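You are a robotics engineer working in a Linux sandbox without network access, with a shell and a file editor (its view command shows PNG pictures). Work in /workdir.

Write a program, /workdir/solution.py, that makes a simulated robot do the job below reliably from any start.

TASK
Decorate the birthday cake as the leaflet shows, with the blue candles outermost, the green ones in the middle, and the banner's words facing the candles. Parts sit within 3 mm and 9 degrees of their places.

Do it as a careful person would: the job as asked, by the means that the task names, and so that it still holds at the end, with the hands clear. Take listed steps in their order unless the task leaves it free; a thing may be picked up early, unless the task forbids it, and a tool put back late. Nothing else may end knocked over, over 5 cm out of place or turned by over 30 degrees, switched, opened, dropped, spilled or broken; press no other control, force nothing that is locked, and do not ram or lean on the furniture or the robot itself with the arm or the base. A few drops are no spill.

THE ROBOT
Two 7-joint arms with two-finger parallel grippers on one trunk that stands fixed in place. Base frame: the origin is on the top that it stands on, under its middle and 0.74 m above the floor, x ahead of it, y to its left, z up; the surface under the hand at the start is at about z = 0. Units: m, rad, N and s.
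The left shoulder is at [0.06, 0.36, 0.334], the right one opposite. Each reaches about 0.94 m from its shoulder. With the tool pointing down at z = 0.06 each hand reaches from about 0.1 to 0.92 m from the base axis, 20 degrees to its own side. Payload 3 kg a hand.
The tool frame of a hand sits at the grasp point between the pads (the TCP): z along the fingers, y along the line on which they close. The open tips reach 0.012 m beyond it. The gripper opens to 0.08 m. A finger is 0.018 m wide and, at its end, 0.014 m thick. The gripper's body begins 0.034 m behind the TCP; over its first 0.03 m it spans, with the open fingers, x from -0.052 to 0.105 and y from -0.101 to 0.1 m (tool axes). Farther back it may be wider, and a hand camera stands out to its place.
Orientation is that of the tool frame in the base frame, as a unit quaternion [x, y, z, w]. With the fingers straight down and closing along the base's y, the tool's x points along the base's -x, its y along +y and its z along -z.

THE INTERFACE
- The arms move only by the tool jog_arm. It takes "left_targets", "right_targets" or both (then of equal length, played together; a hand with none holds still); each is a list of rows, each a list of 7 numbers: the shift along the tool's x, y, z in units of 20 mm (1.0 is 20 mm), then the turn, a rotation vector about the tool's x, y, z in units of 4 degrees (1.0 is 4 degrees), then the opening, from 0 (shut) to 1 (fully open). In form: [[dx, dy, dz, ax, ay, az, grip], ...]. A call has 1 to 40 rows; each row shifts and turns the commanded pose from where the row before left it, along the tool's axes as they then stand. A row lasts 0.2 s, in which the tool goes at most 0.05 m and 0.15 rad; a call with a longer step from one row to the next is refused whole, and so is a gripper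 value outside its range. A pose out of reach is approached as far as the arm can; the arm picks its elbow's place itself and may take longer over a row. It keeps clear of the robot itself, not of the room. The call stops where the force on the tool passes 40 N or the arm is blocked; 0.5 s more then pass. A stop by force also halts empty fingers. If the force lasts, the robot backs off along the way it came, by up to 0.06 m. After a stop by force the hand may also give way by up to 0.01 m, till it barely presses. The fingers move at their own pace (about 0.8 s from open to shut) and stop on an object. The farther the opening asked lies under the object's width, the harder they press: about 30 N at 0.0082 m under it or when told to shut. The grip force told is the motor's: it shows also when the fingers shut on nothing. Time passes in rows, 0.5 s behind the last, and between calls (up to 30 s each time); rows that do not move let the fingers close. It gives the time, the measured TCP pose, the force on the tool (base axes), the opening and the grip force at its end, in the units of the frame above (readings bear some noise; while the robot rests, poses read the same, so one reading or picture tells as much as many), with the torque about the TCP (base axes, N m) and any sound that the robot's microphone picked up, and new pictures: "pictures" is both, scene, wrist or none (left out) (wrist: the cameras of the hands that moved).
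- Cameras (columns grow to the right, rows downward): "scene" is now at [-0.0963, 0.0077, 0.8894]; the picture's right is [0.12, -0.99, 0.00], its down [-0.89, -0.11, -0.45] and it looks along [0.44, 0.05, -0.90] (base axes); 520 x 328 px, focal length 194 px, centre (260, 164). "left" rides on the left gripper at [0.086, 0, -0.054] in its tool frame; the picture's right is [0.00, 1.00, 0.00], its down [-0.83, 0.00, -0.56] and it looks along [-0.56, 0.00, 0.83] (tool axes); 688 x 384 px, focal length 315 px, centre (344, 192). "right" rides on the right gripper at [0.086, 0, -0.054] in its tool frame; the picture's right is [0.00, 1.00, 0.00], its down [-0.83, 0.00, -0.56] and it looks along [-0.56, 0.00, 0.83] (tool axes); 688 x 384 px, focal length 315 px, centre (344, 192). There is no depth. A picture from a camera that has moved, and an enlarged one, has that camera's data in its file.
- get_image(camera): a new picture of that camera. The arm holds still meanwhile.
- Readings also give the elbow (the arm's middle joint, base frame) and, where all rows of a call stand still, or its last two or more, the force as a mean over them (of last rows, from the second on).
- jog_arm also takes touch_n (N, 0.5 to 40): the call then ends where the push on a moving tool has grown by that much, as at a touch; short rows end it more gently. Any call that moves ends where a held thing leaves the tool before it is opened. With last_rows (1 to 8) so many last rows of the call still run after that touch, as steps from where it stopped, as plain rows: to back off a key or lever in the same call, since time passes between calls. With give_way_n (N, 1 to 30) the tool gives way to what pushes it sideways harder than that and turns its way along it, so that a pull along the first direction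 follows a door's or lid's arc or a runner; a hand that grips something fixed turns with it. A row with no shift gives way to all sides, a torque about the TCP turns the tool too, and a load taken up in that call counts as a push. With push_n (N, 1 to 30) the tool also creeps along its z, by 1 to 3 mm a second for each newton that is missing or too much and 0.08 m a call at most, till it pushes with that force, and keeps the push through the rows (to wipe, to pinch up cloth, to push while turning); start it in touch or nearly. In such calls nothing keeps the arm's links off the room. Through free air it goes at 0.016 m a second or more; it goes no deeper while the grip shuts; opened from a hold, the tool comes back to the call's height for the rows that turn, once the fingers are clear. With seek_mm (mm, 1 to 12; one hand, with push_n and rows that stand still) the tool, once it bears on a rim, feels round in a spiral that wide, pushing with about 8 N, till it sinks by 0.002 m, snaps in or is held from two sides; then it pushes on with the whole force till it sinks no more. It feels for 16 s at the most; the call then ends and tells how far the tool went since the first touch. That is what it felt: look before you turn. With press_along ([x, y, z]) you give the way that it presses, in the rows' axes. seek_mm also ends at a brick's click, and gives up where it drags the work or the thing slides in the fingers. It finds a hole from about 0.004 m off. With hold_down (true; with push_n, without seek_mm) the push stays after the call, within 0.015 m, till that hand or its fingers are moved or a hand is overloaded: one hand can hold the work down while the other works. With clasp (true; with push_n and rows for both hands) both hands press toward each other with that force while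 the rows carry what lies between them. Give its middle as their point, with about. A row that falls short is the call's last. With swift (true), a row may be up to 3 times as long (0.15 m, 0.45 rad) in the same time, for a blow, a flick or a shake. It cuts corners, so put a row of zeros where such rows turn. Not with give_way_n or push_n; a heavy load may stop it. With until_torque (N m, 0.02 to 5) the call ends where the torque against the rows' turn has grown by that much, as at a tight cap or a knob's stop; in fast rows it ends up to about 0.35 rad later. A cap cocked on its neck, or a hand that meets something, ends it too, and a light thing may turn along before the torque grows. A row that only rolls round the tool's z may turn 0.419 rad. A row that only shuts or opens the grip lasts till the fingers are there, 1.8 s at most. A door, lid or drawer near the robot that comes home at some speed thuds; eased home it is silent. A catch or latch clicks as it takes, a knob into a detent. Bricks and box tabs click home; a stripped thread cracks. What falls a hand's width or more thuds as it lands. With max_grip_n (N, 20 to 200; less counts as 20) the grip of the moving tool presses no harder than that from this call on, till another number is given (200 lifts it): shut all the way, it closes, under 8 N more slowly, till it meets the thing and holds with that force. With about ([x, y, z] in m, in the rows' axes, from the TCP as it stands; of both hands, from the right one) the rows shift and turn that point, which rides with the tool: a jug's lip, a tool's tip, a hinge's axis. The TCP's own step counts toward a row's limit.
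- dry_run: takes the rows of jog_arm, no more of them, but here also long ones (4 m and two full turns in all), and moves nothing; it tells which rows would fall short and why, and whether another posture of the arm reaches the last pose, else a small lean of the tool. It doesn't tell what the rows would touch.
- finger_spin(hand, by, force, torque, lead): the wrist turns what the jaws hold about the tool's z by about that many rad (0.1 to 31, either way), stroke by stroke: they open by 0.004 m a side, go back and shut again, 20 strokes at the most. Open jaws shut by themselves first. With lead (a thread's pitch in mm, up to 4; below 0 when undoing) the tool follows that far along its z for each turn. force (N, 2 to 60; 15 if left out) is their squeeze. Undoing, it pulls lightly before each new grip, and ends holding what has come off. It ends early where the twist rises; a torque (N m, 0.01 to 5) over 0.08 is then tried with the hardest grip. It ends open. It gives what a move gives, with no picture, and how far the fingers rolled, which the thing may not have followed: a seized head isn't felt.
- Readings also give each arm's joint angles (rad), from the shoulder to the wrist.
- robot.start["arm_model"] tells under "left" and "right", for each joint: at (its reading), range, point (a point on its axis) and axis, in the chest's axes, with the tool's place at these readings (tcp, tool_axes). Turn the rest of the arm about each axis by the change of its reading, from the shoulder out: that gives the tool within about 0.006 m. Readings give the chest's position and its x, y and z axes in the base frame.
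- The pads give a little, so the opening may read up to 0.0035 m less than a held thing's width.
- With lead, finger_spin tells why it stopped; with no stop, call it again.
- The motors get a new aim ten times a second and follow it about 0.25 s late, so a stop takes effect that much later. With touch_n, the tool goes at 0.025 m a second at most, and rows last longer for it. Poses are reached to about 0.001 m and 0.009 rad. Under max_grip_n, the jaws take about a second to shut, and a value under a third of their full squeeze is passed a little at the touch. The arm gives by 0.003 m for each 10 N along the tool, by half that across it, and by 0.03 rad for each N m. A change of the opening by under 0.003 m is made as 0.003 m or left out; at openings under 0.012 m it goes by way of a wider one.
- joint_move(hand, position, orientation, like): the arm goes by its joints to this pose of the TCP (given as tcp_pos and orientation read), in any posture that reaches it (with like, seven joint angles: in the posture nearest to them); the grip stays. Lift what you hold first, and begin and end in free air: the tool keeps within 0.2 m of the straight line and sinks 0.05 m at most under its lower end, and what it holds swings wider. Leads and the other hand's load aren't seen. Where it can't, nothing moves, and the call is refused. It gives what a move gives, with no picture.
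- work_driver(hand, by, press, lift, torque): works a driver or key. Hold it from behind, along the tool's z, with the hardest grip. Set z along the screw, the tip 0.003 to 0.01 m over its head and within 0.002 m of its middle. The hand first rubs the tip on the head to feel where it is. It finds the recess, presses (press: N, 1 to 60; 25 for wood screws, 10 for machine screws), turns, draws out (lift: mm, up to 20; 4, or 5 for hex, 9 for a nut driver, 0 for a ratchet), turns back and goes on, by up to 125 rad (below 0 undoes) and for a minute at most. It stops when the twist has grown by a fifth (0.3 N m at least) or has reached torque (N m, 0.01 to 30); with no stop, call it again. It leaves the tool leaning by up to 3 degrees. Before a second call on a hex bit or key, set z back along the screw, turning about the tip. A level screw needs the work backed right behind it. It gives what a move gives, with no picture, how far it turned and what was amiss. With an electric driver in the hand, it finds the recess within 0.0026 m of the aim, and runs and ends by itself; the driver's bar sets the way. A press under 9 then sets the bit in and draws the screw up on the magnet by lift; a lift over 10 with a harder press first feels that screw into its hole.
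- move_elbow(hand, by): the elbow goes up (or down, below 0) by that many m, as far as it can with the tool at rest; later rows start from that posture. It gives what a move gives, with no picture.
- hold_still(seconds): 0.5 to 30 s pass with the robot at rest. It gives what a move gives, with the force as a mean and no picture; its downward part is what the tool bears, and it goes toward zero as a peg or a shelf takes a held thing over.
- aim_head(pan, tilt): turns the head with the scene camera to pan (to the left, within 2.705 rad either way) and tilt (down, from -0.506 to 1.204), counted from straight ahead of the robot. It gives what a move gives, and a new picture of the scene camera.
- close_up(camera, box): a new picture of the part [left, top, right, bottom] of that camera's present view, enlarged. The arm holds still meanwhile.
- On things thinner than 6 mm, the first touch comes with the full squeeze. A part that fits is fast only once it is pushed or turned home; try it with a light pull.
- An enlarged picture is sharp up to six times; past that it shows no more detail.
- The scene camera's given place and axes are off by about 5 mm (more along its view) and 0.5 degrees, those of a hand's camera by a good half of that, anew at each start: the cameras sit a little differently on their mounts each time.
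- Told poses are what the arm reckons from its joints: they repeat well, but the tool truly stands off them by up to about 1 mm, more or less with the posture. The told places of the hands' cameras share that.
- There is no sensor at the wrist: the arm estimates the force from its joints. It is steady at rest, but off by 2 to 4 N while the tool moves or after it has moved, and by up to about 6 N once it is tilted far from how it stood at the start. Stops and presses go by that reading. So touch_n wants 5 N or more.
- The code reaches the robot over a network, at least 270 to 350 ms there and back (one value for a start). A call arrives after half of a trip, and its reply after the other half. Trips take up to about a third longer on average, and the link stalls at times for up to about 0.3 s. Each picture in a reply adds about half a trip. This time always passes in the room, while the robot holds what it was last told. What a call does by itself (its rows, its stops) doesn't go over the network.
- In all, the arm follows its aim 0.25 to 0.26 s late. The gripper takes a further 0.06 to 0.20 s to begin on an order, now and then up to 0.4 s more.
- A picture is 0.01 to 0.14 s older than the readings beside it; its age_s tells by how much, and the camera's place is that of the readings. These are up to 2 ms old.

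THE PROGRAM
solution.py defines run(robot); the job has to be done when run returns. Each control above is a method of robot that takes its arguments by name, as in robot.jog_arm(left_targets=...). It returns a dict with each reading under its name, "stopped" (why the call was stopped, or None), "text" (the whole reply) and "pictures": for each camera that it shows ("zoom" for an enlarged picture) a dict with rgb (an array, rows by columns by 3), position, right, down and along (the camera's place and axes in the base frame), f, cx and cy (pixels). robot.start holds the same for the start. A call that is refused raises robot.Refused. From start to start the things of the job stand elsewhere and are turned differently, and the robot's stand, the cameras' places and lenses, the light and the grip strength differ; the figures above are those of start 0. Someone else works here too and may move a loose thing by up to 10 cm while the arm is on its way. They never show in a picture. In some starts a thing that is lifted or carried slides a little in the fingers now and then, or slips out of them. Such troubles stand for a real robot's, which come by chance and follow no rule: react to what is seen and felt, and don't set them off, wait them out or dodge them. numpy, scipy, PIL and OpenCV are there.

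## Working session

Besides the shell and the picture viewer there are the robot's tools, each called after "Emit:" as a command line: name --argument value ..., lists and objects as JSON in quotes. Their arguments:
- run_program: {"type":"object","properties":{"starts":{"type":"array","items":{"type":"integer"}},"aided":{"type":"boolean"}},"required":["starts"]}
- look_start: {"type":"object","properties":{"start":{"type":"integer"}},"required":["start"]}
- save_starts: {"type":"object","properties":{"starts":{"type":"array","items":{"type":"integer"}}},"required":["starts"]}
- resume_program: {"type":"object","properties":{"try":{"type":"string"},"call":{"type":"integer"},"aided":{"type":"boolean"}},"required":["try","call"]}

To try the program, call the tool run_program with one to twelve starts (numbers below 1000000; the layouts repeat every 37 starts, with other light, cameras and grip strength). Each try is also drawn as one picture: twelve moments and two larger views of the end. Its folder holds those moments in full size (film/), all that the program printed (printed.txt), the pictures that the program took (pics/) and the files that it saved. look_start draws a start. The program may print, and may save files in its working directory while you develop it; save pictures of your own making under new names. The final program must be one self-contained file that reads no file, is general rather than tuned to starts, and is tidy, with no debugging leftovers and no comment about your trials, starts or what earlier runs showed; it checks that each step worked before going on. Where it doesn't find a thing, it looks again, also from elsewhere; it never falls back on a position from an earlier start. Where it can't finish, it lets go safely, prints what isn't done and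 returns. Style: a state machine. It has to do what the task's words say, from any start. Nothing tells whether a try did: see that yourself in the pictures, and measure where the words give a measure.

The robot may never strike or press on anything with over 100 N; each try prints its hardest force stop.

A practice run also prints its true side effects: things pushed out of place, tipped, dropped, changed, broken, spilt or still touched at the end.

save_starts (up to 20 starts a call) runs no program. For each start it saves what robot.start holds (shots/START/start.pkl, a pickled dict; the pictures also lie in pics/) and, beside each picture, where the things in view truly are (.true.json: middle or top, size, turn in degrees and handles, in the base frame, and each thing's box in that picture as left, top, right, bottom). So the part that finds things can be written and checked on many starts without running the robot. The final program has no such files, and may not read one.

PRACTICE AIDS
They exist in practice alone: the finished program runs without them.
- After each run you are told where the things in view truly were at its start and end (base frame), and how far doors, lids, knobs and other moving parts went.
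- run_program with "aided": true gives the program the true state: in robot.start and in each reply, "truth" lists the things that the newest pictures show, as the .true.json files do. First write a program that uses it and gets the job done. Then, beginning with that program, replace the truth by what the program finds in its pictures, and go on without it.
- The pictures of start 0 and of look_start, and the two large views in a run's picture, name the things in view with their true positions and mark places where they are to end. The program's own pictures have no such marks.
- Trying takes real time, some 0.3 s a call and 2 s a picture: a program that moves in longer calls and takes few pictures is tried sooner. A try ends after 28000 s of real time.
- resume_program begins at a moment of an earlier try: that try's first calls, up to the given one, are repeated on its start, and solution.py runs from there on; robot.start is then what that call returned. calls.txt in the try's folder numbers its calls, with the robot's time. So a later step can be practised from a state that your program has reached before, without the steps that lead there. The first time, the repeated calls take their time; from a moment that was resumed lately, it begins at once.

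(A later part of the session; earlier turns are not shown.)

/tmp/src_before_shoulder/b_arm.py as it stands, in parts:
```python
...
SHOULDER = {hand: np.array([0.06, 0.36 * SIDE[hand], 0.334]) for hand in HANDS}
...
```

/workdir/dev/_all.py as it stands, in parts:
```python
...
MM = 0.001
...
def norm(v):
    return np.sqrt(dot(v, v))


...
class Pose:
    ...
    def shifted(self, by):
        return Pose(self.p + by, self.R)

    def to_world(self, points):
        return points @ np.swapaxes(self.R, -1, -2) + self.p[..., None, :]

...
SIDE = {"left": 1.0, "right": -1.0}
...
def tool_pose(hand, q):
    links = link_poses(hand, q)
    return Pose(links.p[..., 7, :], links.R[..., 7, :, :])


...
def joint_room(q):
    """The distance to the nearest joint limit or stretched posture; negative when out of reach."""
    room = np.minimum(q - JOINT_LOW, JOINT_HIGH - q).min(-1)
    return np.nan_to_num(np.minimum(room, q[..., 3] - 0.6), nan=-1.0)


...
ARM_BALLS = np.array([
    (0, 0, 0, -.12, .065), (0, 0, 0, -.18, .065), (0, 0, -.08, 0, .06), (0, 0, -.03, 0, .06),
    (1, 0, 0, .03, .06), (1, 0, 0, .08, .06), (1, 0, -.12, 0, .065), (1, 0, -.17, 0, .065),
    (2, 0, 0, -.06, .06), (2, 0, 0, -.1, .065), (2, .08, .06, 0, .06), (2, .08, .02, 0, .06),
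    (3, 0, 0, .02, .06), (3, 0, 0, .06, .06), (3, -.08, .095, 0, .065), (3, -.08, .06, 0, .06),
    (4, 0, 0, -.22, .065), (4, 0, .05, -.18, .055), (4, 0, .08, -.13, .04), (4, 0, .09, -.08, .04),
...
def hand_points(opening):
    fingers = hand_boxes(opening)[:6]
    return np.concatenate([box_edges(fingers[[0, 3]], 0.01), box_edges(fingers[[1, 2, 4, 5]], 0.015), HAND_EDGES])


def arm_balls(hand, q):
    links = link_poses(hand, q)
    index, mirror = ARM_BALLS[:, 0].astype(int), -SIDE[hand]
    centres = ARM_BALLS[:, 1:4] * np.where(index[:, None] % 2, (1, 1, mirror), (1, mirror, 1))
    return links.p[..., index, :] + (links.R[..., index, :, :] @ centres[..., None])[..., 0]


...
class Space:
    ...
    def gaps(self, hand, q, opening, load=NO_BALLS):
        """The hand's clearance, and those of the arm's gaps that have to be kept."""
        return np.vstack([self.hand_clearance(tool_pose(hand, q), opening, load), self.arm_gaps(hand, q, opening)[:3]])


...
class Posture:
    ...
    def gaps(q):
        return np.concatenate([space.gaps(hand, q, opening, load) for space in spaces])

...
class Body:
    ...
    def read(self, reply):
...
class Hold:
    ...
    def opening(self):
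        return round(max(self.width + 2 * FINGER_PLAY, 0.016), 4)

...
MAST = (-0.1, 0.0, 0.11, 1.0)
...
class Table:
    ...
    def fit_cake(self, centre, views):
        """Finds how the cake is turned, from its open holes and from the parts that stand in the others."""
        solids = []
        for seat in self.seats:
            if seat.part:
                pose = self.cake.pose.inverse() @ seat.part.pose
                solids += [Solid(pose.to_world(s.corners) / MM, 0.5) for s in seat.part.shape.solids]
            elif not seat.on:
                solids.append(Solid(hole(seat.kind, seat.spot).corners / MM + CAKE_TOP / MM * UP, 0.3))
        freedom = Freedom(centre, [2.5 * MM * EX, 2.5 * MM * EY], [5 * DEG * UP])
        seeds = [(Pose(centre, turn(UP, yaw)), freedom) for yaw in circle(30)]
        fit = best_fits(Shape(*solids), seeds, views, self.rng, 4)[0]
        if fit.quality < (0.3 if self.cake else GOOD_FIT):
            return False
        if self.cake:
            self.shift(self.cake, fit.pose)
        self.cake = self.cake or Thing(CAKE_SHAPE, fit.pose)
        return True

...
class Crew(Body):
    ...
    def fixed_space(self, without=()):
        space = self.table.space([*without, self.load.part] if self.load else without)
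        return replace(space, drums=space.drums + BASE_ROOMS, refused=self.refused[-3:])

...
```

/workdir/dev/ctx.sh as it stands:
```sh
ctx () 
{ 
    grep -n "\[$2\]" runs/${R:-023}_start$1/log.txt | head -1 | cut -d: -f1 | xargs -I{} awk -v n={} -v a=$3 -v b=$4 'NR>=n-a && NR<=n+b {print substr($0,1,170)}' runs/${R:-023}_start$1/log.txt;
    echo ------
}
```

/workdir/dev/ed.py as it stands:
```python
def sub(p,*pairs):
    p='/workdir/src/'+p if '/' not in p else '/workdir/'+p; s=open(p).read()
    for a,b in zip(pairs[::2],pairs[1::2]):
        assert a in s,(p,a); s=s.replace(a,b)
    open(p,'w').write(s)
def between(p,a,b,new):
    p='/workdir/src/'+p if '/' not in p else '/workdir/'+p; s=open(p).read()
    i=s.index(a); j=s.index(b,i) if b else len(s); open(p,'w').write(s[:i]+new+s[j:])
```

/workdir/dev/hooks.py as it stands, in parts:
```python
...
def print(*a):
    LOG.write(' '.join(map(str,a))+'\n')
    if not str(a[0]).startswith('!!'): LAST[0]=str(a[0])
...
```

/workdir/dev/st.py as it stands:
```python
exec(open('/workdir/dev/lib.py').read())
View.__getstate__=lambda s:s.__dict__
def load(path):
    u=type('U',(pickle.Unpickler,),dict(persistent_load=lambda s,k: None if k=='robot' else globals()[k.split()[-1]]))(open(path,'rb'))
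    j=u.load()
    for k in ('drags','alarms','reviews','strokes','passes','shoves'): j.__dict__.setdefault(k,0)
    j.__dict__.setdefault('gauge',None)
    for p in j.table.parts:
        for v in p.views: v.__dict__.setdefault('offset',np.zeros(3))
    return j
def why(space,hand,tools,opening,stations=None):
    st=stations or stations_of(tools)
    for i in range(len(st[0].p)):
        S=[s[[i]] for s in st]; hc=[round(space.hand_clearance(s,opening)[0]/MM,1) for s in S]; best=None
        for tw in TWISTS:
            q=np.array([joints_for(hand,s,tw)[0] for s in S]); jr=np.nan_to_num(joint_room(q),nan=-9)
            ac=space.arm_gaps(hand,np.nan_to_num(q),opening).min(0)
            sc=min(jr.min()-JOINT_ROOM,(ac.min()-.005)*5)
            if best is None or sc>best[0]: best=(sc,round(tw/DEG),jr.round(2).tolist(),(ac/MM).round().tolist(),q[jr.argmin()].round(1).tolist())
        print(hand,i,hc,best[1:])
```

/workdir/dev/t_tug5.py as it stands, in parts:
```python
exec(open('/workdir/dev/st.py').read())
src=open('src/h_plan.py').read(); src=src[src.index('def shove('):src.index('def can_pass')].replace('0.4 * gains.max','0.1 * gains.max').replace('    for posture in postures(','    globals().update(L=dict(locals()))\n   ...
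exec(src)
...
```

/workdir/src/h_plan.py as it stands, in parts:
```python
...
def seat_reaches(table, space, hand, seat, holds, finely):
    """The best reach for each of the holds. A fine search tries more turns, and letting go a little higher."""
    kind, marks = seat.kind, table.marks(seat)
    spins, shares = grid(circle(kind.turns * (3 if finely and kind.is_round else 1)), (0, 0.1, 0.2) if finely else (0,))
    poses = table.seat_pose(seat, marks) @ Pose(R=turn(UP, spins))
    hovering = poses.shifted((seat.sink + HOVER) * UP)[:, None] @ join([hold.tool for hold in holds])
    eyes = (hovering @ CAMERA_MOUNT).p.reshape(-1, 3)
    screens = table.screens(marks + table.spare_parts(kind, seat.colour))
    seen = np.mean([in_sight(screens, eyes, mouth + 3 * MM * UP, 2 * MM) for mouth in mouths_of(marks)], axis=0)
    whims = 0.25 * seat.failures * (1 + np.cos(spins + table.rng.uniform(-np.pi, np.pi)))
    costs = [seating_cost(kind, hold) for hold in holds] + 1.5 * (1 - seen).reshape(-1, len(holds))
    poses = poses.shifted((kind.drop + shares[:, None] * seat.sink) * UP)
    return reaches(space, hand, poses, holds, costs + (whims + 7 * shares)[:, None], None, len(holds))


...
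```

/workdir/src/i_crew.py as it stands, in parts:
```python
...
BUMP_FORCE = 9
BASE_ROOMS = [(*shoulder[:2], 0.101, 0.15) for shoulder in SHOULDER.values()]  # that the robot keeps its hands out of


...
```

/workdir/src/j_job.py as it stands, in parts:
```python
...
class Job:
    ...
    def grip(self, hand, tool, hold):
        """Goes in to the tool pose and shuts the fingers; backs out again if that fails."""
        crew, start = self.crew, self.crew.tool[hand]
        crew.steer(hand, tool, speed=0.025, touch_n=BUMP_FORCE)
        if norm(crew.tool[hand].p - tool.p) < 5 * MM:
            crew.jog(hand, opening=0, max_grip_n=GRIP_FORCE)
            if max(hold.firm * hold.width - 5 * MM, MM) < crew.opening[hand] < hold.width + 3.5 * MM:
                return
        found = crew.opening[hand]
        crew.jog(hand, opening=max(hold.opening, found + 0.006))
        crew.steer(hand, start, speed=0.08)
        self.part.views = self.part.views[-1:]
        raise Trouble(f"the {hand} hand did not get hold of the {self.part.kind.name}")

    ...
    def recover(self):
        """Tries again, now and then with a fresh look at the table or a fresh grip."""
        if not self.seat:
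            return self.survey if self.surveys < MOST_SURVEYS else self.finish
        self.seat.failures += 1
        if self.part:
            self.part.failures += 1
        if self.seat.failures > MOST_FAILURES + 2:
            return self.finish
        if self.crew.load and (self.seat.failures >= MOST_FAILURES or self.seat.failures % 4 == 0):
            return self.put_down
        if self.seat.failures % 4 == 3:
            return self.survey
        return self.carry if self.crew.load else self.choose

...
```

```bash
cd /workdir; cat > /tmp/e1.py <<'EOF'
exec(open('/workdir/dev/ed.py').read())
sub('h_plan.py','''    poses = poses.shifted((kind.drop + shares''','''    if not seat.on:
        costs += 10 * np.maximum(SIDE[hand] * hovering.z[..., 1] - 0.45, 0)  # this side is the other camera's
    poses = poses.shifted((kind.drop + shares''')
sub('j_job.py','''        if self.seat.failures % 4 == 3:
            return self.survey
''','''        if self.crew.load and self.seat.failures % 4 == 2:
            return self.hand_over
        if self.seat.failures % 4 == 3:
            return self.survey
''','"""Tries again, now and then with a fresh look at the table or a fresh grip."""','"""Tries again, now and then with the other hand, a fresh look at the table or a fresh grip."""')
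EOF
python /tmp/e1.py; source dev/ctx.sh; ctx 75 484 12 3; ctx 75 543 10 3; ctx 75 553 10 3; ctx 74 633 10 14; ctx 89 496 10 3; ctx 86 161 10 3; ctx 86 174 10 3; ctx 86 652 10 12
```

```text
    [471] move left [522.9  -6.1 382.2] dq=0.02 open=23.8 
    [472] move left [510.9 322.4 490.7] dq=0.02 open=23.8 
    [473] move left [438.5 498.6 507.4] dq=0.01 open=23.8 
    [474] move right [358.3 242.1 156.1] dq=0.00 open=15.8 
    [475] move right [160.6  42.2  95.2] dq=0.05 open=15.8 
    [476] move right [124.8  40.7 115. ] dq=0.03 open=15.8 
    [477] jog right n=1 d=[0. 0. 0.] g=16.0 open=15.8 F=[-1.6  1.3 -0.7] 
  fit#137 measure_part candle holder q=0.76 sup=[0.9, 0.63] seen=[112, 128] strain=1.5 d=[ 0.1 -0.1 -0.9] rot=6.0 at=[129.   25.2  13.5] tilt=110.4
    [480] jog right n=2 d=[16.1 -3.  46.3] g=16.0 open=15.8 F=[-2.2 -0.2  0.6] 
  fit#138 measure_part candle holder q=0.90 sup=[0.95, 0.93, 0.83] seen=[110, 104, 126] strain=0.9 d=[-0.4  0.6  0. ] rot=2.0 at=[128.6  25.2  13. ] tilt=108.3
    [482] jog right n=11 d=[-0.4 -0.1 50.6] g=16.0 open=15.8 F=[-2.5  1.9  0.9] 
    [483] jog right n=1 d=[0. 0. 0.] g=21.8 open=21.8 F=[-3.3  1.4  1.1] 
    [484] jog right n=3 d=[  0.3  -1.1 -39.2] g=21.8 open=21.8 F=[-1.1 -0.3 -1. ] 
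the right hand did not get hold of the candle holder
!! TROUBLE
== recover call=484 t=1174 real=3197 cpu=426 pics=190 seat=the white candle holder at (-18.4, -68.6) mm
------
    [532] move left [381.7 542.8 503. ] dq=0.01 open=23.8 
    [533] move right [370.7 -64.4 223.7] dq=0.04 open=16.2 
    [534] move right [183.3  64.5 324.6] dq=0.01 open=16.2 
    [535] move right [124.5  34.2 116. ] dq=0.06 open=16.2 
    [536] jog right n=1 d=[0. 0. 0.] g=16.0 open=16.2 F=[-1.7  1.3  0.4] 
  fit#149 measure_part candle holder q=0.87 sup=[0.92, 0.83] seen=[115, 127] strain=1.0 d=[ 0.9 -1.3  0.4] rot=0.3 at=[129.3  23.7  12.8] tilt=108.1
    [539] jog right n=2 d=[-13.8   3.5  47.6] g=16.0 open=16.2 F=[-1.  -2.   1.4] 
  fit#150 measure_part candle holder q=0.88 sup=[0.93, 0.91, 0.83] seen=[115, 112, 127] strain=1.2 d=[-0.2 -0.2  0.6] rot=0.0 at=[129.1  23.7  13. ] tilt=108.1
    [541] jog right n=10 d=[-0.2 -0.7 49.9] g=16.0 open=16.2 F=[-2.4  1.4  0.4] 
    [542] jog right n=1 d=[0. 0. 0.] g=22.2 open=22.1 F=[-1.8  0.4 -0.3] 
    [543] jog right n=2 d=[  0.6   0.5 -29.4] g=22.2 open=22.1 F=[-1.3 -0.2 -2.2] 
the right hand did not get hold of the candle holder
!! TROUBLE
== recover call=543 t=1308 real=3504 cpu=470 pics=210 seat=the white candle holder at (18.4, -68.6) mm
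------
== approach call=543 t=1308 real=3550 cpu=485 pics=210 seat=the white candle holder at (18.4, -68.6) mm
  reach right w=4 lean=90 cost=5.5 at=[128.7  16.9  18.6] z=[0.07, -0.31, -0.95]
    [544] move right [131.4  37.4  81.7] dq=0.01 open=22.1 
    [545] move right [125.   32.5 116. ] dq=0.06 open=22.1 
    [546] jog right n=1 d=[0. 0. 0.] g=16.0 open=17.2 F=[-3.1  1.6  0.1] 
  fit#151 measure_part candle holder q=0.87 sup=[0.9, 0.83] seen=[115, 127] strain=1.0 d=[0.4 0.1 0.5] rot=0.1 at=[129.3  23.5  12.8] tilt=108.0
    [549] jog right n=2 d=[-15.5   3.6  47.5] g=16.0 open=17.2 F=[-2.6 -0.6  0.9] 
  fit#152 measure_part candle holder q=0.88 sup=[0.91, 0.9, 0.83] seen=[115, 113, 127] strain=1.3 d=[-0.1 -0.1  0.7] rot=0.1 at=[129.2  23.6  13. ] tilt=108.0
    [551] jog right n=10 d=[-0.  -0.1 49.7] g=16.0 open=17.2 F=[-1.8  1.7  0.8] 
    [552] jog right n=1 d=[0. 0. 0.] g=23.2 open=23.1 F=[-1.9  1.5  0.7] 
    [553] jog right n=2 d=[  0.2   0.3 -30. ] g=23.2 open=23.1 F=[-2.8  0.2 -1.5] 
the right hand did not get hold of the candle holder
!! TROUBLE
== recover call=553 t=1336 real=3583 cpu=486 pics=213 seat=the white candle holder at (18.4, -68.6) mm
------
  reach right w=50 lean=46 cost=2.1 at=[191.5 224.   20.4] z=[-0.41, -0.12, -0.9]
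    [623] move left [391.8 538.3 537.4] dq=0.02 open=23.8 
    [624] move right [212.2 229.9 115.5] dq=0.02 open=46.1 
    [625] jog right n=1 d=[0. 0. 0.] g=60.0 open=60.2 F=[-1.2 -0.6  1.1] 
  fit#184 measure_part candle holder q=0.90 sup=[0.93, 0.88] seen=[95, 98] strain=1.3 d=[0.4 0.  0.5] rot=0.1 at=[181.4 223.5   8.2] tilt=68.5
    [628] jog right n=2 d=[21.1 -5.1 45. ] g=60.0 open=60.2 F=[-0.7  0.7  0.3] 
  fit#185 measure_part candle holder q=0.91 sup=[0.92, 0.94, 0.87] seen=[95, 93, 98] strain=1.3 d=[0.6 0.1 0.5] rot=0.1 at=[181.5 223.6   8.2] tilt=68.4
    [630] jog right n=10 d=[ 0.5 -0.1 49.4] g=60.0 open=60.2 F=[-0.8 -0.1  0.6] 
    [631] jog right n=1 d=[0. 0. 0.] g=0.0 open=0.0 F=[-0.8 -0.2  0.6] 
    [632] jog right n=1 d=[0. 0. 0.] g=60.0 open=60.4 F=[-0.8 -0.2  0.6] 
    [633] jog right n=4 d=[ -1.4  -0.3 -49. ] g=60.0 open=60.4 F=[-0.8  0.1  1.7] 
the right hand did not get hold of the candle holder
!! TROUBLE
== recover call=633 t=1395 real=3499 cpu=482 pics=242 seat=the white candle holder at (68.6, -18.4) mm
== choose call=633 t=1395 real=3499 cpu=482 pics=242 seat=the white candle holder at (68.6, -18.4) mm
== plan call=633 t=1395 real=3516 cpu=489 pics=242 seat=the white candle holder at (68.6, -18.4) mm
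== approach call=633 t=1395 real=3539 cpu=497 pics=242 seat=the white candle holder at (68.6, -18.4) mm
  reach right w=36 lean=45 cost=2.1 at=[191.3 227.5  19.1] z=[-0.48, -0.06, -0.87]
    [634] move right [215.3 230.5 112.9] dq=0.01 open=60.4 
    [635] jog right n=1 d=[0. 0. 0.] g=46.0 open=45.2 F=[-1.   0.5  1.8] 
  fit#186 measure_part candle holder q=0.45 sup=[0.03, 0.87] seen=[98, 98] strain=1.0 d=[ 0.1 -0.2  0.5] rot=0.4 at=[181.1 223.4   8.1] tilt=68.7
  fit#187 fit_loose candle holder q=0.45 sup=[0.03, 0.87] seen=[98, 98] strain=1.0 d=[0. 0. 0.] rot=0.0 at=[181.1 223.4   8.1] tilt=68.7
the candle holder is no longer there
!! TROUBLE
== recover call=637 t=1413 real=3572 cpu=502 pics=244 seat=the white candle holder at (68.6, -18.4) mm
------
    [485] move left [284.3  28.8 159.9] dq=0.01 open=15.7 
    [486] move left [176.2  60.6  95.8] dq=0.01 open=15.7 
    [487] move left [124.8 -86.4 117.9] dq=0.03 open=15.7 
    [488] jog left n=1 d=[0. 0. 0.] g=24.0 open=23.8 F=[-0.6  0.2 -1. ] 
  fit#137 measure_part candle holder q=0.93 sup=[0.96, 0.89] seen=[124, 128] strain=1.8 d=[ 2.9 -0.3  0.8] rot=1.9 at=[145.  -90.5   8.5] tilt=68.6
    [491] jog left n=2 d=[-0.1  1.8 49.7] g=24.0 open=23.8 F=[-0.6  1.  -0.1] 
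  fit#138 measure_part candle holder q=0.92 sup=[0.96, 0.92, 0.89] seen=[124, 123, 128] strain=1.9 d=[ 0.4 -0.2  0.9] rot=0.1 at=[145.1 -90.6   8.6] tilt=68.6
    [493] jog left n=10 d=[ 0.7 -0.4 49.8] g=24.0 open=23.8 F=[-0.7  2.  -0.1] 
    [494] jog left n=1 d=[0. 0. 0.] g=0.0 open=20.3 F=[-1.2  2.6 -0.2] 
    [495] jog left n=1 d=[0. 0. 0.] g=26.3 open=26.2 F=[-1.3  2.4  0. ] 
    [496] jog left n=4 d=[ -1.2   0.5 -50. ] g=26.3 open=26.2 F=[-0.1 -0.5 -0.3] 
the left hand did not get hold of the candle holder
!! TROUBLE
== recover call=496 t=1016 real=2603 cpu=326 pics=191 seat=the white candle holder at (18.4, -68.6) mm
------
    [153] jog left n=1 d=[0. 0. 0.] g=34.0 open=34.3 F=[-0.3 -0.2 -0.3] 
  stay wood 17 0.82
  fit#51 refit_board board q=0.87 sup=[0.87] seen=[463] strain=0.5 d=[-0.6  0.4  0.2] rot=0.1 at=[356.3  54.6  15.2] tilt=0.0
  fit#52 measure_part rose q=0.75 sup=[0.81, 0.7] seen=[114, 113] strain=0.8 d=[0.8 0.1 0.1] rot=1.4 at=[416.8 196.5  20. ] tilt=136.4
    [156] jog left n=2 d=[-14.4   4.5  46.6] g=34.0 open=34.3 F=[-0.5 -0.7 -0.7] 
  fit#53 measure_part rose q=0.75 sup=[0.78, 0.8, 0.67] seen=[112, 113, 111] strain=1.4 d=[-0.   0.1  1. ] rot=2.2 at=[416.8 196.6  20.8] tilt=138.6
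  fit#54 fit_loose rose q=0.75 sup=[0.78, 0.8, 0.67] seen=[112, 113, 111] strain=1.4 d=[0. 0. 0.] rot=0.0 at=[416.8 196.6  20.8] tilt=138.6
    [158] jog left n=10 d=[ 0.2  0.3 50. ] g=34.0 open=34.3 F=[-0.2 -0.1 -1.1] 
    [159] jog left n=1 d=[0. 0. 0.] g=0.0 open=28.2 F=[-0.1  0.  -0.8] 
    [160] jog left n=1 d=[0. 0. 0.] g=34.2 open=34.1 F=[-0.2 -0.2 -0.9] 
    [161] jog left n=4 d=[ -0.2  -0.4 -50.8] g=34.2 open=34.1 F=[-0.6 -0.4 -0.6] 
the left hand did not get hold of the rose
!! TROUBLE
== recover call=161 t=343 real=942 cpu=141 pics=68 seat=the red rose at (34, 8) mm
------
    [164] move right [ 608.7 -226.5  339.6] dq=0.06 open=16.3 
    [165] move right [429.7 184.2 115.7] dq=0.03 open=16.3 
    [166] jog right n=1 d=[0. 0. 0.] g=34.0 open=34.3 F=[-1.7  1.7  0.8] 
  fit#55 refit_board board q=0.88 sup=[0.88] seen=[167] strain=0.2 d=[ 0.3 -0.1  0. ] rot=0.2 at=[356.6  54.4  15. ] tilt=0.0
  fit#56 measure_part rose q=0.78 sup=[0.86, 0.7] seen=[122, 108] strain=1.4 d=[-0.4 -0.3  0.7] rot=5.0 at=[416.6 196.1  20.6] tilt=142.3
    [169] jog right n=2 d=[12.8 -1.7 48.2] g=34.0 open=34.3 F=[-1.7  1.5  0.4] 
  fit#57 measure_part rose q=0.80 sup=[0.86, 0.85, 0.67] seen=[122, 123, 109] strain=1.6 d=[ 0.8 -0.5  0.5] rot=0.3 at=[417.2 195.9  20.8] tilt=142.6
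    [171] jog right n=11 d=[ 0.8 -0.2 50.2] g=34.0 open=34.3 F=[-1.3  0.2  2.8] 
    [172] jog right n=1 d=[0. 0. 0.] g=0.0 open=27.8 F=[-0.8  0.7 -0.4] 
    [173] jog right n=1 d=[0. 0. 0.] g=34.0 open=33.8 F=[-0.8  0.7 -0.4] 
    [174] jog right n=4 d=[ -1.4  -0.3 -50.6] g=34.0 open=33.8 F=[-1.2  1.2 -0.9] 
the right hand did not get hold of the rose
!! TROUBLE
== recover call=174 t=375 real=1011 cpu=153 pics=71 seat=the red rose at (34, 8) mm
------
    [641] move left [643.3 131.1 350.3] dq=0.01 open=34.2 
    [642] move left [377.5 564.3 482.9] dq=0.01 open=34.2 
    [643] move right [ 465.4 -260.1  112.6] dq=0.01 open=23.6 
    [644] jog right n=1 d=[0. 0. 0.] g=24.0 open=23.6 F=[ 1.6 -1.  -0.1] 
  fit#196 measure_part candle holder q=0.96 sup=[0.94, 0.97] seen=[88, 124] strain=1.2 d=[0.8 1.3 0.6] rot=0.3 at=[ 443.1 -291.9    8.6] tilt=70.3
    [647] jog right n=2 d=[22.7 -2.5 44.3] g=24.0 open=23.6 F=[ 1.4  0.7 -0.2] 
  fit#197 measure_part candle holder q=0.95 sup=[0.96, 0.93, 0.97] seen=[88, 104, 124] strain=1.4 d=[0.7 0.9 0.7] rot=0.5 at=[ 443.3 -291.6    8.7] tilt=69.8
    [649] jog right n=10 d=[-0.3  0.8 49.3] g=24.0 open=23.6 F=[1.7 1.6 1.4] 
    [650] jog right n=1 d=[0. 0. 0.] g=0.0 open=0.0 F=[ 1.2 -0.2  1.1] 
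    [651] jog right n=1 d=[0. 0. 0.] g=24.0 open=24.0 F=[ 1.2 -0.2  1.1] 
    [652] jog right n=4 d=[ -0.2  -2.2 -49.2] g=24.0 open=24.0 F=[ 1.7 -1.7 -1.8] 
the right hand did not get hold of the candle holder
!! TROUBLE
== recover call=652 t=1324 real=3195 cpu=412 pics=246 seat=the white candle holder at (68.6, -18.4) mm
== choose call=652 t=1324 real=3195 cpu=412 pics=246 seat=the white candle holder at (68.6, -18.4) mm
== plan call=652 t=1324 real=3213 cpu=418 pics=246 seat=the white candle holder at (68.6, -18.4) mm
== approach call=652 t=1324 real=3222 cpu=420 pics=246 seat=the white candle holder at (68.6, -18.4) mm
  reach right w=14 lean=45 cost=2.5 at=[ 454.6 -276.6   18. ] z=[-0.23, -0.35, -0.91]
    [653] move right [ 466.  -258.9  113.3] dq=0.03 open=24.0 
    [654] jog right n=1 d=[0. 0. 0.] g=24.0 open=24.0 F=[2.2 1.1 0. ] 
  fit#198 measure_part candle holder q=0.59 sup=[0.04, 0.97] seen=[85, 124] strain=1.0 d=[-0.5 -0.9  0.6] rot=0.7 at=[ 443.2 -292.4    8.5] tilt=70.5
  fit#199 fit_loose candle holder q=0.59 sup=[0.04, 0.97] seen=[85, 124] strain=1.0 d=[0. 0. 0.] rot=0.0 at=[ 443.2 -292.4    8.5] tilt=70.5
the candle holder is no longer there
------
```

```bash
cd /workdir; ls runs/023_start75; grep -a -n "^ *\(482\|541\|551\)\b" runs/023_start75/calls.txt | cut -c1-400; grep -a "^\(480\|482\|539\|541\|549\|551\) " runs/023_start75/q.txt; sed -n 1,135p src/d_body.py
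```

```text
calls.txt
film
film.png
fits
log.txt
pics
printed.txt
q.txt
solution.py
states
482:482 1171.0 s jog_arm
541:541 1305.8 s jog_arm
551:551 1333.8 s jog_arm
480 jog_arm right [-0.391, -0.476, -0.01, 2.101, 0.099, 1.527, -1.302] [0.091, 1.054, 1.3, 2.37, -1.169, 1.351, -2.447] None
482 jog_arm right [-0.391, -0.476, -0.01, 2.101, 0.099, 1.527, -1.302] [0.089, 1.087, 1.213, 2.402, -1.279, 1.283, -2.414] None
539 jog_arm right [-0.091, -0.634, -0.204, 2.231, -0.374, 1.538, -0.216] [0.066, 1.007, 1.297, 2.412, -1.18, 1.278, 0.698] None
541 jog_arm right [-0.091, -0.634, -0.204, 2.231, -0.374, 1.538, -0.216] [0.089, 1.023, 1.218, 2.421, -1.243, 1.229, 0.716] None
549 jog_arm right [-0.091, -0.632, -0.204, 2.231, -0.374, 1.538, -0.216] [0.075, 0.993, 1.29, 2.41, -1.173, 1.271, 0.696] None
551 jog_arm right [-0.091, -0.632, -0.204, 2.231, -0.374, 1.538, -0.216] [0.087, 1.028, 1.218, 2.421, -1.244, 1.232, 0.714] None
# ---------------------------------------------------------------- cameras and motion

CAMERA_MOUNT = Pose((0.086, 0, -0.054), np.array([[0, -0.8267, -0.5627], [1, 0, 0], [0, -0.5627, 0.8267]]))
PICTURE_SIZE = np.array([688, 384])
FOCAL_LENGTH = 315
EDGE_BINS = 12
# Colours as the logarithms of red over green and of green over blue.
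COLOURS = {"grey": (0, 0), "cream": (0.06, 0.15), "wood": (0.19, 0.35), "brown": (0.53, 0.6),
           "pink": (0.55, -0.14), "red": (1.25, -0.3), "yellow": (0.25, 0.9), "teal": (-0.45, 0.04),
           "blue": (-0.4, -0.27), "green": (-0.35, 0.6)}


class View:
    """A picture with the camera that took it, and what stood in its way."""

    def __init__(self, pose, f, centre, rgb=None):
        self.pose, self.f, self.centre, self.rgb = pose, f, np.asarray(centre, float), rgb
        self.size = PICTURE_SIZE if rgb is None else np.array(rgb.shape[1::-1])
        self.doubt = 0.8 * MM  # how far the picture may lie off
        self.offset = np.zeros(3)  # by which its place has been corrected
        self.in_way = []  # the robot's own parts that may hide things
        self.screens = []  # things that may hide others
        self.cast = 0.0  # the colour that grey takes on

    def without(self, *things):
        """The same view, for finding these things themselves."""
        view = copy(self)
        view.screens = [screen for screen in self.screens if screen not in things]
        return view

    def shift(self, offset, doubt):
        self.pose, self.offset, self.doubt = self.pose.shifted(offset), self.offset + offset, doubt

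    def project(self, points):
        local = (points - self.pose.p) @ self.pose.R
        return self.centre + self.f * local[..., :2] / np.maximum(local[..., 2:], 1e-3)

    def rays(self, pixels):
        flat = (np.asarray(pixels, float) - self.centre) / self.f
        return unit(np.concatenate([flat, np.ones_like(flat[..., :1])], -1) @ self.pose.R.T)

    def on_level(self, pixels, height):
        """Where the rays through pixels meet a level plane."""
        rays = self.rays(pixels)
        return self.pose.p + rays * ((height - self.pose.p[2]) / np.minimum(rays[..., 2], -1e-3))[..., None]

    def scale_at(self, point):
        """Pixels to the metre."""
        return self.f / max((point - self.pose.p) @ self.pose.z, 0.02)

    def contains(self, pixels, border=0):
        return ((pixels >= border) & (pixels <= self.size - 1 - border)).all(-1)

    def shows(self, points, margin=0.8 * MM):
        seen = self.contains(self.project(points), 2)
        seen[seen] = in_sight(self.in_way + self.screens, points[seen], self.pose.p, margin)
        return seen

    def outline_length(self, thing):
        """How many millimetres of a thing's outline are in sight."""
        return thing.shape.outline(thing.pose, self.without(thing)).lengths.sum()

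    def sample(self, image, pixels):
        if not len(pixels):
            return np.zeros(0)
        flat = np.asarray(pixels, np.float32).reshape(len(pixels), -1, 2)
        values = cv2.remap(image, flat, None, cv2.INTER_LINEAR, borderMode=cv2.BORDER_REPLICATE)
        return values.reshape(pixels.shape[:-1] + image.shape[2:])

    @cached_property
    def logs(self):
        return np.log(cv2.GaussianBlur(self.rgb.astype(np.float32), (0, 0), 0.7 + self.f / 2000) + 6)

    @property
    def chroma(self):
        return self.logs[..., :2] - self.logs[..., 1:]

    @cached_property
    def colour_numbers(self):
        chroma = self.chroma - self.cast
        return np.uint8(np.argmin([norm(chroma - np.float32(colour)) for colour in COLOURS.values()], axis=0))

    def mask(self, colour):
        """Where the picture shows a colour. White is grey that is brighter than what lies round it."""
        if colour == "light":
            return self.logs[..., 1]
        if colour != "white":
            return np.float32(self.colour_numbers == list(COLOURS).index(colour))
        reach = 2 * int(9 * self.f / FOCAL_LENGTH) + 1
        above = cv2.morphologyEx(self.logs[..., 2], cv2.MORPH_TOPHAT, np.ones((reach, reach)))
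        ground = cv2.blur(cv2.morphologyEx(self.logs[..., 2], cv2.MORPH_CLOSE, np.ones((5, 5))), (3 * reach, 3 * reach))
        return self.mask("grey") * (above > 0.3) * (self.logs[..., 2] > ground + 0.1)

    @cached_property
    def tensor(self):
        """The squared colour gradient (xx, xy, yy), in units of the picture's grain."""
        r, g, b = np.moveaxis(np.sqrt(self.rgb.astype(np.float32) + 10), -1, 0)
        tensor = 0
        for channel in (r + g + b, r - g, r + g - 2 * b):
            smooth = cv2.GaussianBlur(channel, (0, 0), 1.3)
            gx, gy = cv2.Sobel(smooth, -1, 1, 0), cv2.Sobel(smooth, -1, 0, 1)
            grain = max(1.48 * np.median(np.abs([gx[::3, ::3], gy[::3, ::3]])), 0.02)
            tensor = tensor + np.stack([gx * gx, gx * gy, gy * gy], -1) / np.float32(grain ** 2)
        return tensor

    @cached_property
    def edge_distance(self):
        """For each bin of directions, the distance in pixels to the nearest edge that runs that way."""
        xx, xy, yy = np.moveaxis(self.tensor, -1, 0)
        angle = np.arctan2(2 * xy, xx - yy) / 2
        strength = 10 * np.sqrt((xx + yy + np.hypot(xx - yy, 2 * xy)) / 2)
        edges = cv2.Canny(np.int16(strength * np.cos(angle)), np.int16(strength * np.sin(angle)),
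                          38, 65, L2gradient=True) > 0
        edges &= strength > 1.2 * cv2.GaussianBlur(strength, (0, 0), 3) + 15
        apart = np.abs(wrap(2 * angle[edges] - circle(EDGE_BINS)[:, None])) / 2
        clear = np.ones((EDGE_BINS,) + edges.shape, np.uint8)
        clear[:, edges] = apart > 15 * DEG
        return np.array([np.minimum(cv2.distanceTransform(c, cv2.DIST_L2, 3), 255) for c in clear], np.uint8)


def in_sight(screens, points, eye, margin):
    """Which of the straight lines from the eye to the points pass all screens."""
    seen = np.ones(len(points), bool)
    for screen in screens:
        seen[seen] = ~screen.hides(points[seen], eye, margin)
    return seen


def as_list(values):
    return [float(v) for v in values]


class Body:
    """The robot's controls, and what is known of its state."""
```

```bash
cd /workdir; sed -n 135,223p src/d_body.py; cat > /tmp/t3.py <<'EOF'
exec(open('/workdir/dev/st.py').read())
import ast,re,glob
j=load('/workdir/runs/023_start75/states/0553_trouble.pkl'); sp=j.crew.fixed_space([j.part])
for l in open('/workdir/runs/023_start75/q.txt'):
    if l.split()[0] in('480','482','539','541','549','551','577','590'):
        a=re.findall(r'\[.*?\]',l); q=np.array(ast.literal_eval(a[1])); T=tool_pose('right',q)
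        b=arm_balls('right',q); hp=T.to_world(hand_points(.016))
        print(l.split()[0],T.p/MM,T.x.round(2).tolist(),'room',joint_room(q).round(2),'gaps',(sp.gaps('right',q[None],.016)[:,0]/MM).round(),'mast arm',((norm(b[:,:2]-(-.1,0))-ARM_BALLS[:,4]).min()/MM).round(),(norm(b[:,:2]-(-.1,0))-ARM_BALLS[:,4]).argmin(),'hand',(norm(hp[:,:2]-(-.1,0)).min()/MM).round(), 'minx',(hp[:,0].min()/MM).round(),((b[:,0]-ARM_BALLS[:,4])[8:].min()/MM).round())
EOF
python /tmp/t3.py
```

```text
    def __init__(self, robot):
        self.robot = robot
        self.tool, self.q, self.opening, self.force = {}, {}, {}, {}
        self.read(robot.start)
        self.aim = dict(self.tool)  # the commanded poses
        self.grip = dict(self.opening)  # the commanded openings
        self.mount_error = {hand: Pose() for hand in HANDS}
        self.cast = {hand: 0.0 for hand in HANDS}
        self.refused = []

    def read(self, reply):
        for hand in HANDS:
            if hand + "_tcp_pos" in reply:
                axes = Rotation.from_quat(reply[hand + "_orientation"]).as_matrix()
                self.tool[hand] = Pose(reply[hand + "_tcp_pos"], axes)
                self.q[hand] = np.array(reply[hand + "_joint angles"])
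                self.opening[hand] = round(reply[hand + "_opening"], 4)
                self.force[hand] = np.array(reply[hand + "_contact_force"])

    def jog(self, hand, *targets, speed=0.2, opening=None, **options):
        """Moves along straight lines through the targets. Returns why it stopped early, or None."""
        if opening is not None:
            self.grip[hand] = opening
        grip = float(np.clip(self.grip[hand] / FULL_OPENING, 0, 1))
        poses = [self.aim[hand]]
        for target in targets or poses[:1]:
            distance, angle = poses[-1].gap_to(target)
            count = int(max(distance / min(0.2 * speed, 0.048), angle / 0.12)) + 1
            line = poses[-1].toward(target, np.arange(1, count + 1) / count)
            poses += [line[i] for i in range(count)]
        steps = [a.inverse() @ b for a, b in zip(poses, poses[1:])]
        rows = [as_list([*s.p / 0.02, *rotation_vector(s.R) / (4 * DEG), grip]) for s in steps]
        for first in range(0, len(rows), 40):
            reply = self.robot.jog_arm(**{hand + "_targets": rows[first:first + 40]}, **options)
            self.read(reply)
            self.aim[hand] = poses[min(first + 40, len(rows))]
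            if reply["stopped"]:
                self.aim[hand] = self.tool[hand]
                return reply["stopped"]
        return None

    def joint_move(self, hand, q, splits=3):
        """Goes straight to a posture; a move that is refused as a whole is made in pieces. Returns its success."""
        target = tool_pose(hand, q)
        try:
            reply = self.robot.joint_move(hand=hand, position=as_list(target.p), like=as_list(q),
                                          orientation=as_list(Rotation.from_matrix(target.R).as_quat()))
        except self.robot.Refused:
            if not splits:
                self.refused.append((hand, q))
                return False
            return all(self.joint_move(hand, piece, splits - 1) for piece in ((self.q[hand] + q) / 2, q))
        self.read(reply)
        self.aim[hand] = self.tool[hand] if reply["stopped"] else target
        if reply["stopped"]:
            raise Trouble(f"the {hand} arm was stopped on its way: {reply['stopped']}")
        return True

    def view_from(self, hand, picture):
        """The picture's own axes are fresher than the last reading; its place is taken from that reading."""
        axes = np.stack([picture["right"], picture["down"], picture["along"]], -1)
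        self.tool[hand] = Pose(self.tool[hand].p, Rotation.from_matrix(axes).as_matrix() @ CAMERA_MOUNT.R.T)
        centre = np.array([picture["cx"], picture["cy"]]) - 0.5
        view = View(self.camera(hand), picture["f"], centre, picture["rgb"])
        view.cast = self.cast[hand]
        return view

    def camera(self, hand):
        return self.tool[hand] @ CAMERA_MOUNT @ self.mount_error[hand]

    def picture(self, hand, box=None):
        if box is None:
            return self.view_from(hand, self.robot.get_image(camera=hand)["pictures"][hand])
        reply = self.robot.close_up(camera=hand, box=[int(round(v)) for v in box])
        return self.view_from(hand, reply["pictures"]["zoom"])

    def close_up(self, hand, points, margin):
        """An enlarged picture of the hand's camera that takes in the points and a margin round them."""
        view, size = View(self.camera(hand), FOCAL_LENGTH, PICTURE_SIZE / 2), PICTURE_SIZE
        points = np.atleast_2d(points)
        pixels = view.project(points)
        low, high = pixels.min(0), pixels.max(0)
        share = ((high - low + 2 * margin * view.scale_at(points.mean(0))) / size).max()
        half = np.clip(share, 1 / 6, 1) * size / 2
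        middle = np.clip((low + high) / 2, half, size - half)
        return self.picture(hand, [*(middle - half), *(middle + half)])


480 [124.2878  35.5787  66.0193] [0.02, 0.94, -0.35] room 0.67 gaps [   7.   26.  108. 1000.] mast arm 141.0 21 hand 117.0 minx 9.0 41.0
482 [128.4027  22.0022  29.0947] [0.02, 0.94, -0.33] room 0.63 gaps [   8.   35.  107. 1000.] mast arm 150.0 21 hand 118.0 minx 13.0 49.0
539 [124.8566  32.169   66.3361] [-0.02, -0.95, 0.31] room 0.62 gaps [   6.   27.  109. 1000.] mast arm 142.0 21 hand 116.0 minx 10.0 42.0
541 [127.4513  23.4443  38.0088] [-0.02, -0.95, 0.31] room 0.62 gaps [   7.   33.  109. 1000.] mast arm 148.0 21 hand 117.0 minx 13.0 46.0
549 [125.4452  32.4906  65.8964] [-0.02, -0.95, 0.31] room 0.63 gaps [   6.   26.  109. 1000.] mast arm 141.0 21 hand 116.0 minx 10.0 41.0
551 [127.285   22.7572  37.4076] [-0.02, -0.95, 0.31] room 0.62 gaps [   7.   33.  109. 1000.] mast arm 148.0 21 hand 117.0 minx 13.0 47.0
577 [139.4183  75.9833  19.4824] [-0.89, -0.26, 0.37] room 0.68 gaps [  -3.   37.  111. 1000.] mast arm 158.0 21 hand 169.0 minx 53.0 32.0
590 [167.6016 132.3612  18.0981] [-1.0, -0.04, -0.06] room 0.15 gaps [   5.   17.   81. 1000.] mast arm 157.0 21 hand 191.0 minx 54.0 57.0
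```

```bash
cd /workdir; cat > /tmp/e1.py <<'EOF'
exec(open('/workdir/dev/ed.py').read())
sub('j_job.py','''            if max(hold.firm * hold.width - 5 * MM, MM) < crew.opening[hand] < hold.width + 3.5 * MM:
''','''            least, most = (hold.width - 5 * MM, hold.width + 3.5 * MM) if hold.firm else (0, hold.opening - 3 * MM)
            if max(least, MM) < crew.opening[hand] < most:
''')
sub('i_crew.py','''BASE_ROOMS = [(*shoulder[:2], 0.101, 0.15) for shoulder in SHOULDER.values()]  # that the robot keeps its hands out of
''','''# The room round its feet that the robot keeps its hands out of.
BASE_ROOMS = [(*MAST[:2], 0.13, 0.12)] + [(*shoulder[:2], 0.101, 0.15) for shoulder in SHOULDER.values()]
''')
EOF
python /tmp/e1.py; awk 'length>120 {print FILENAME": "FNR": "length}' src/*.py; cat src/a_geom.py src/b_arm.py | head -150; python -m pyflakes --version; python -m pycodestyle --version
```

```text
src/c_space.py: 22: 129
src/c_space.py: 137: 121
src/e_fit.py: 272: 122
src/f_kit.py: 106: 128
src/f_kit.py: 107: 122
src/g_table.py: 120: 122
src/g_table.py: 200: 123
src/g_table.py: 251: 122
src/i_crew.py: 150: 121
src/j_job.py: 264: 130
src/j_job.py: 387: 122
"""Decorates the birthday cake as its leaflet shows.

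The order is the leaflet's: roses and posts, banner, stars, candle holders, candles.
Loose parts are picked up by the spike and passed to the other hand, which takes the head.
Each part is lined up with its seat in the cameras of both hands before it is lowered.
Lengths are in metres and angles in radians, in the robot's base frame unless said otherwise.
"""
from copy import copy
from dataclasses import dataclass, field, replace
from functools import cache, cached_property, partial
from itertools import compress, permutations

import cv2
import numpy as np
from scipy.spatial import ConvexHull
from scipy.spatial.transform import Rotation

MM = 0.001
DEG = np.pi / 180
EX, EY, UP = np.eye(3)
TOOL_DOWN = np.diag([-1.0, 1.0, -1.0])


class Trouble(Exception):
    """A step did not work; the state machine decides how to go on."""


class Lost(Exception):
    """A part is not where it was thought to be."""

    def __init__(self, part, what):
        super().__init__(f"the {part.kind.name} {what}")
        self.part = part


# ---------------------------------------------------------------- geometry

def dot(a, b):
    return np.sum(a * b, axis=-1)


def norm(v):
    return np.sqrt(dot(v, v))


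def unit(v):
    v = np.asarray(v, float)
    return v / np.maximum(norm(v), 1e-12)[..., None]


def angle_between(a, b):
    return np.arccos(np.clip(dot(unit(a), unit(b)), -1, 1))


def wrap(angle):
    return (angle + np.pi) % (2 * np.pi) - np.pi


def rotation(vector):
    vector = np.asarray(vector, float)
    return Rotation.from_rotvec(vector.reshape(-1, 3)).as_matrix().reshape(vector.shape + (3,))


def turn(axis, angle):
    return rotation(np.asarray(angle, float)[..., None] * axis)


def rotation_vector(matrix):
    return Rotation.from_matrix(matrix.reshape(-1, 3, 3)).as_rotvec().reshape(matrix.shape[:-1])


def swing(a, b):
    """The smallest rotation that takes direction a to direction b."""
    axis = np.cross(a, b)
    axis = np.where(norm(axis)[..., None] < 1e-9, np.cross(a, [0.6, 0.48, 0.64]), axis)
    return turn(unit(axis), angle_between(a, b))


def grid(*axes):
    return [a.ravel() for a in np.meshgrid(*axes, indexing="ij")]


def circle(count):
    return np.arange(count) * 2 * np.pi / count


def heading(angle):
    return np.stack([np.cos(angle), np.sin(angle), np.zeros_like(angle)], -1)


class Pose:
    """One rigid pose, or an array of them."""

    def __init__(self, p=(0, 0, 0), R=np.eye(3)):
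        p, R = np.asarray(p, float), np.asarray(R, float)
        shape = np.broadcast_shapes(p.shape[:-1], R.shape[:-2])
        self.p = np.array(np.broadcast_to(p, shape + (3,)))
        self.R = np.array(np.broadcast_to(R, shape + (3, 3)))

    x = property(lambda self: self.R[..., 0])
    y = property(lambda self: self.R[..., 1])
    z = property(lambda self: self.R[..., 2])
    yaw = property(lambda self: np.arctan2(self.R[..., 1, 0], self.R[..., 0, 0]))

    def __getitem__(self, index):
        return Pose(self.p[index], self.R[index])

    def __matmul__(self, other):
        return Pose(self.p + (self.R @ other.p[..., None])[..., 0], self.R @ other.R)

    def inverse(self):
        back = np.swapaxes(self.R, -1, -2)
        return Pose(-(back @ self.p[..., None])[..., 0], back)

    def shifted(self, by):
        return Pose(self.p + by, self.R)

    def to_world(self, points):
        return points @ np.swapaxes(self.R, -1, -2) + self.p[..., None, :]

    def to_local(self, points):
        return (points - self.p[..., None, :]) @ self.R

    def at(self, *point):
        return self.p + self.R @ np.array(point, float)

    def gap_to(self, other):
        """The distance and the angle between two poses."""
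        cosine = (np.sum(self.R * other.R, axis=(-1, -2)) - 1) / 2
        return norm(self.p - other.p), np.arccos(np.clip(cosine, -1, 1))

    def toward(self, other, share):
        share = np.asarray(share, float)[..., None]
        spin = rotation_vector(other.R @ self.R.T)
        return Pose(self.p + share * (other.p - self.p), rotation(share * spin) @ self.R)


def flat_pose(x, y, yaw):
    return Pose(np.stack([x, y, np.zeros_like(x)], -1), turn(UP, yaw))


def join(poses):
    return Pose(np.concatenate([a.p.reshape(-1, 3) for a in poses]),
                np.concatenate([a.R.reshape(-1, 3, 3) for a in poses]))


# ---------------------------------------------------------------- the arms

HANDS = ("left", "right")
OTHER = {"left": "right", "right": "left"}
python3.13: No module named pyflakes
python3.13: No module named pycodestyle
```

```bash
cd /workdir; for x in c_space:22 c_space:137 e_fit:272 f_kit:106 f_kit:107 g_table:120 g_table:200 g_table:251 i_crew:150 j_job:264 j_job:387; do sed -n "${x#*:}p" src/${x%:*}.py; done; cat src/*.py > /tmp/all.py; cat > dev/lint.py <<'EOF'
import ast,re,sys,collections
src=open(sys.argv[1]).read(); t=ast.parse(src)
uses=collections.Counter()
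for n in ast.walk(t):
    if isinstance(n,ast.Name) and isinstance(n.ctx,ast.Load): uses[n.id]+=1
    if isinstance(n,ast.Attribute) and isinstance(n.ctx,ast.Load): uses[n.attr]+=1
for n in ast.walk(t):
    names=[]
    if isinstance(n,(ast.FunctionDef,ast.ClassDef)): names=[n.name]
    if isinstance(n,ast.Name) and isinstance(n.ctx,ast.Store): names=[n.id]
    if isinstance(n,ast.Attribute) and isinstance(n.ctx,ast.Store): names=[n.attr]
    if isinstance(n,(ast.Import,ast.ImportFrom)): names=[a.asname or a.name for a in n.names]
    for k in names:
        if not uses[k] and not k.startswith('_') and k!='run': print('unused',k,n.lineno)
for f in ast.walk(t):
    if isinstance(f,ast.FunctionDef):
        loads={n.id for n in ast.walk(f) if isinstance(n,ast.Name) and isinstance(n.ctx,ast.Load)}
        st={n.id for n in ast.walk(f) if isinstance(n,ast.Name) and isinstance(n.ctx,ast.Store)}|{a.arg for a in f.args.args}
        for k in st-loads-{'_','self'}: print('unused local',f.name,k)
L=src.split('\n')
for i,l in enumerate(L):
    if len(l)>120: print('long',i+1)
    if l!=l.rstrip(): print('trail',i+1)
    if l.startswith('# ------') and not (L[i-1]=='' and L[i-2]=='' and L[i-3]!='' and L[i+1]==''): print('section',i+1,l[60:])
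    if re.match('(def|class|@)',l) and not L[i-1].startswith('@') and not (L[i-1]=='' and (L[i-2]=='' and L[i-3]!='' or L[i-2].startswith('# ---'))): print('blank',i+1,l)
EOF
python dev/lint.py /tmp/all.py
```

```text
COLUMN = with_radius(np.array([0, -0.06, -0.12, -0.18])[:, None] * UP, (0.075, 0.063, 0.063, 0.063))  # as seen from the shoulder
        """For an array of postures, the gaps to the room, the robot, refused postures and the other shoulder's sweep."""
            on, off = np.split(np.where(view.contains(pixels), view.sample(view.mask(self.colour), pixels), np.nan), 2, 1)
HOLDER = Kind("candle holder", HOLDER_SHAPE, "white", 24, 0, 22 * MM, 2.5 * MM, {68: 0, 110: 0, 179: 5, 8: 12, 40: 12, 143: 12},
              holds_on(14, 25, STEEP_LEANS, (0, 3), clear=1) + holds_on(14, 25, [0], cost=1, clear=1, x=-4) + SPIKE_HOLDS)
            space.boxes += [(Pose(), np.array([x, -2, 0]), np.array([1, 2, top])) for x, top in ((0.4, 0.28), (0.1, 0.2))]
        seen = np.all([view.without(thing).shows(thing.pose.to_world(side), 3 * MM) for side in (pattern.on, pattern.off)],
            self.boards = boards + [old for old in self.boards if all(norm(old.pose.p - b.pose.p) > 0.12 for b in boards)]
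            if not in_sight(self.arm_screens(OTHER[hand], self.q[OTHER[hand]]), points, self.camera(hand).p, 0.02).all():
            gap = replace(space, low=space.low - UP).distance((tools @ crew.load.hold.tool.inverse()).at(*self.part.shape.middle))
            if shown.any(1).all() and gauge.spread(views, shown & self.measure_held(views).borne_out(15)) >= least_spread:
long 275
long 390
long 1056
long 1218
long 1219
long 1389
long 1469
long 1520
long 1979
long 2313
long 2436
```

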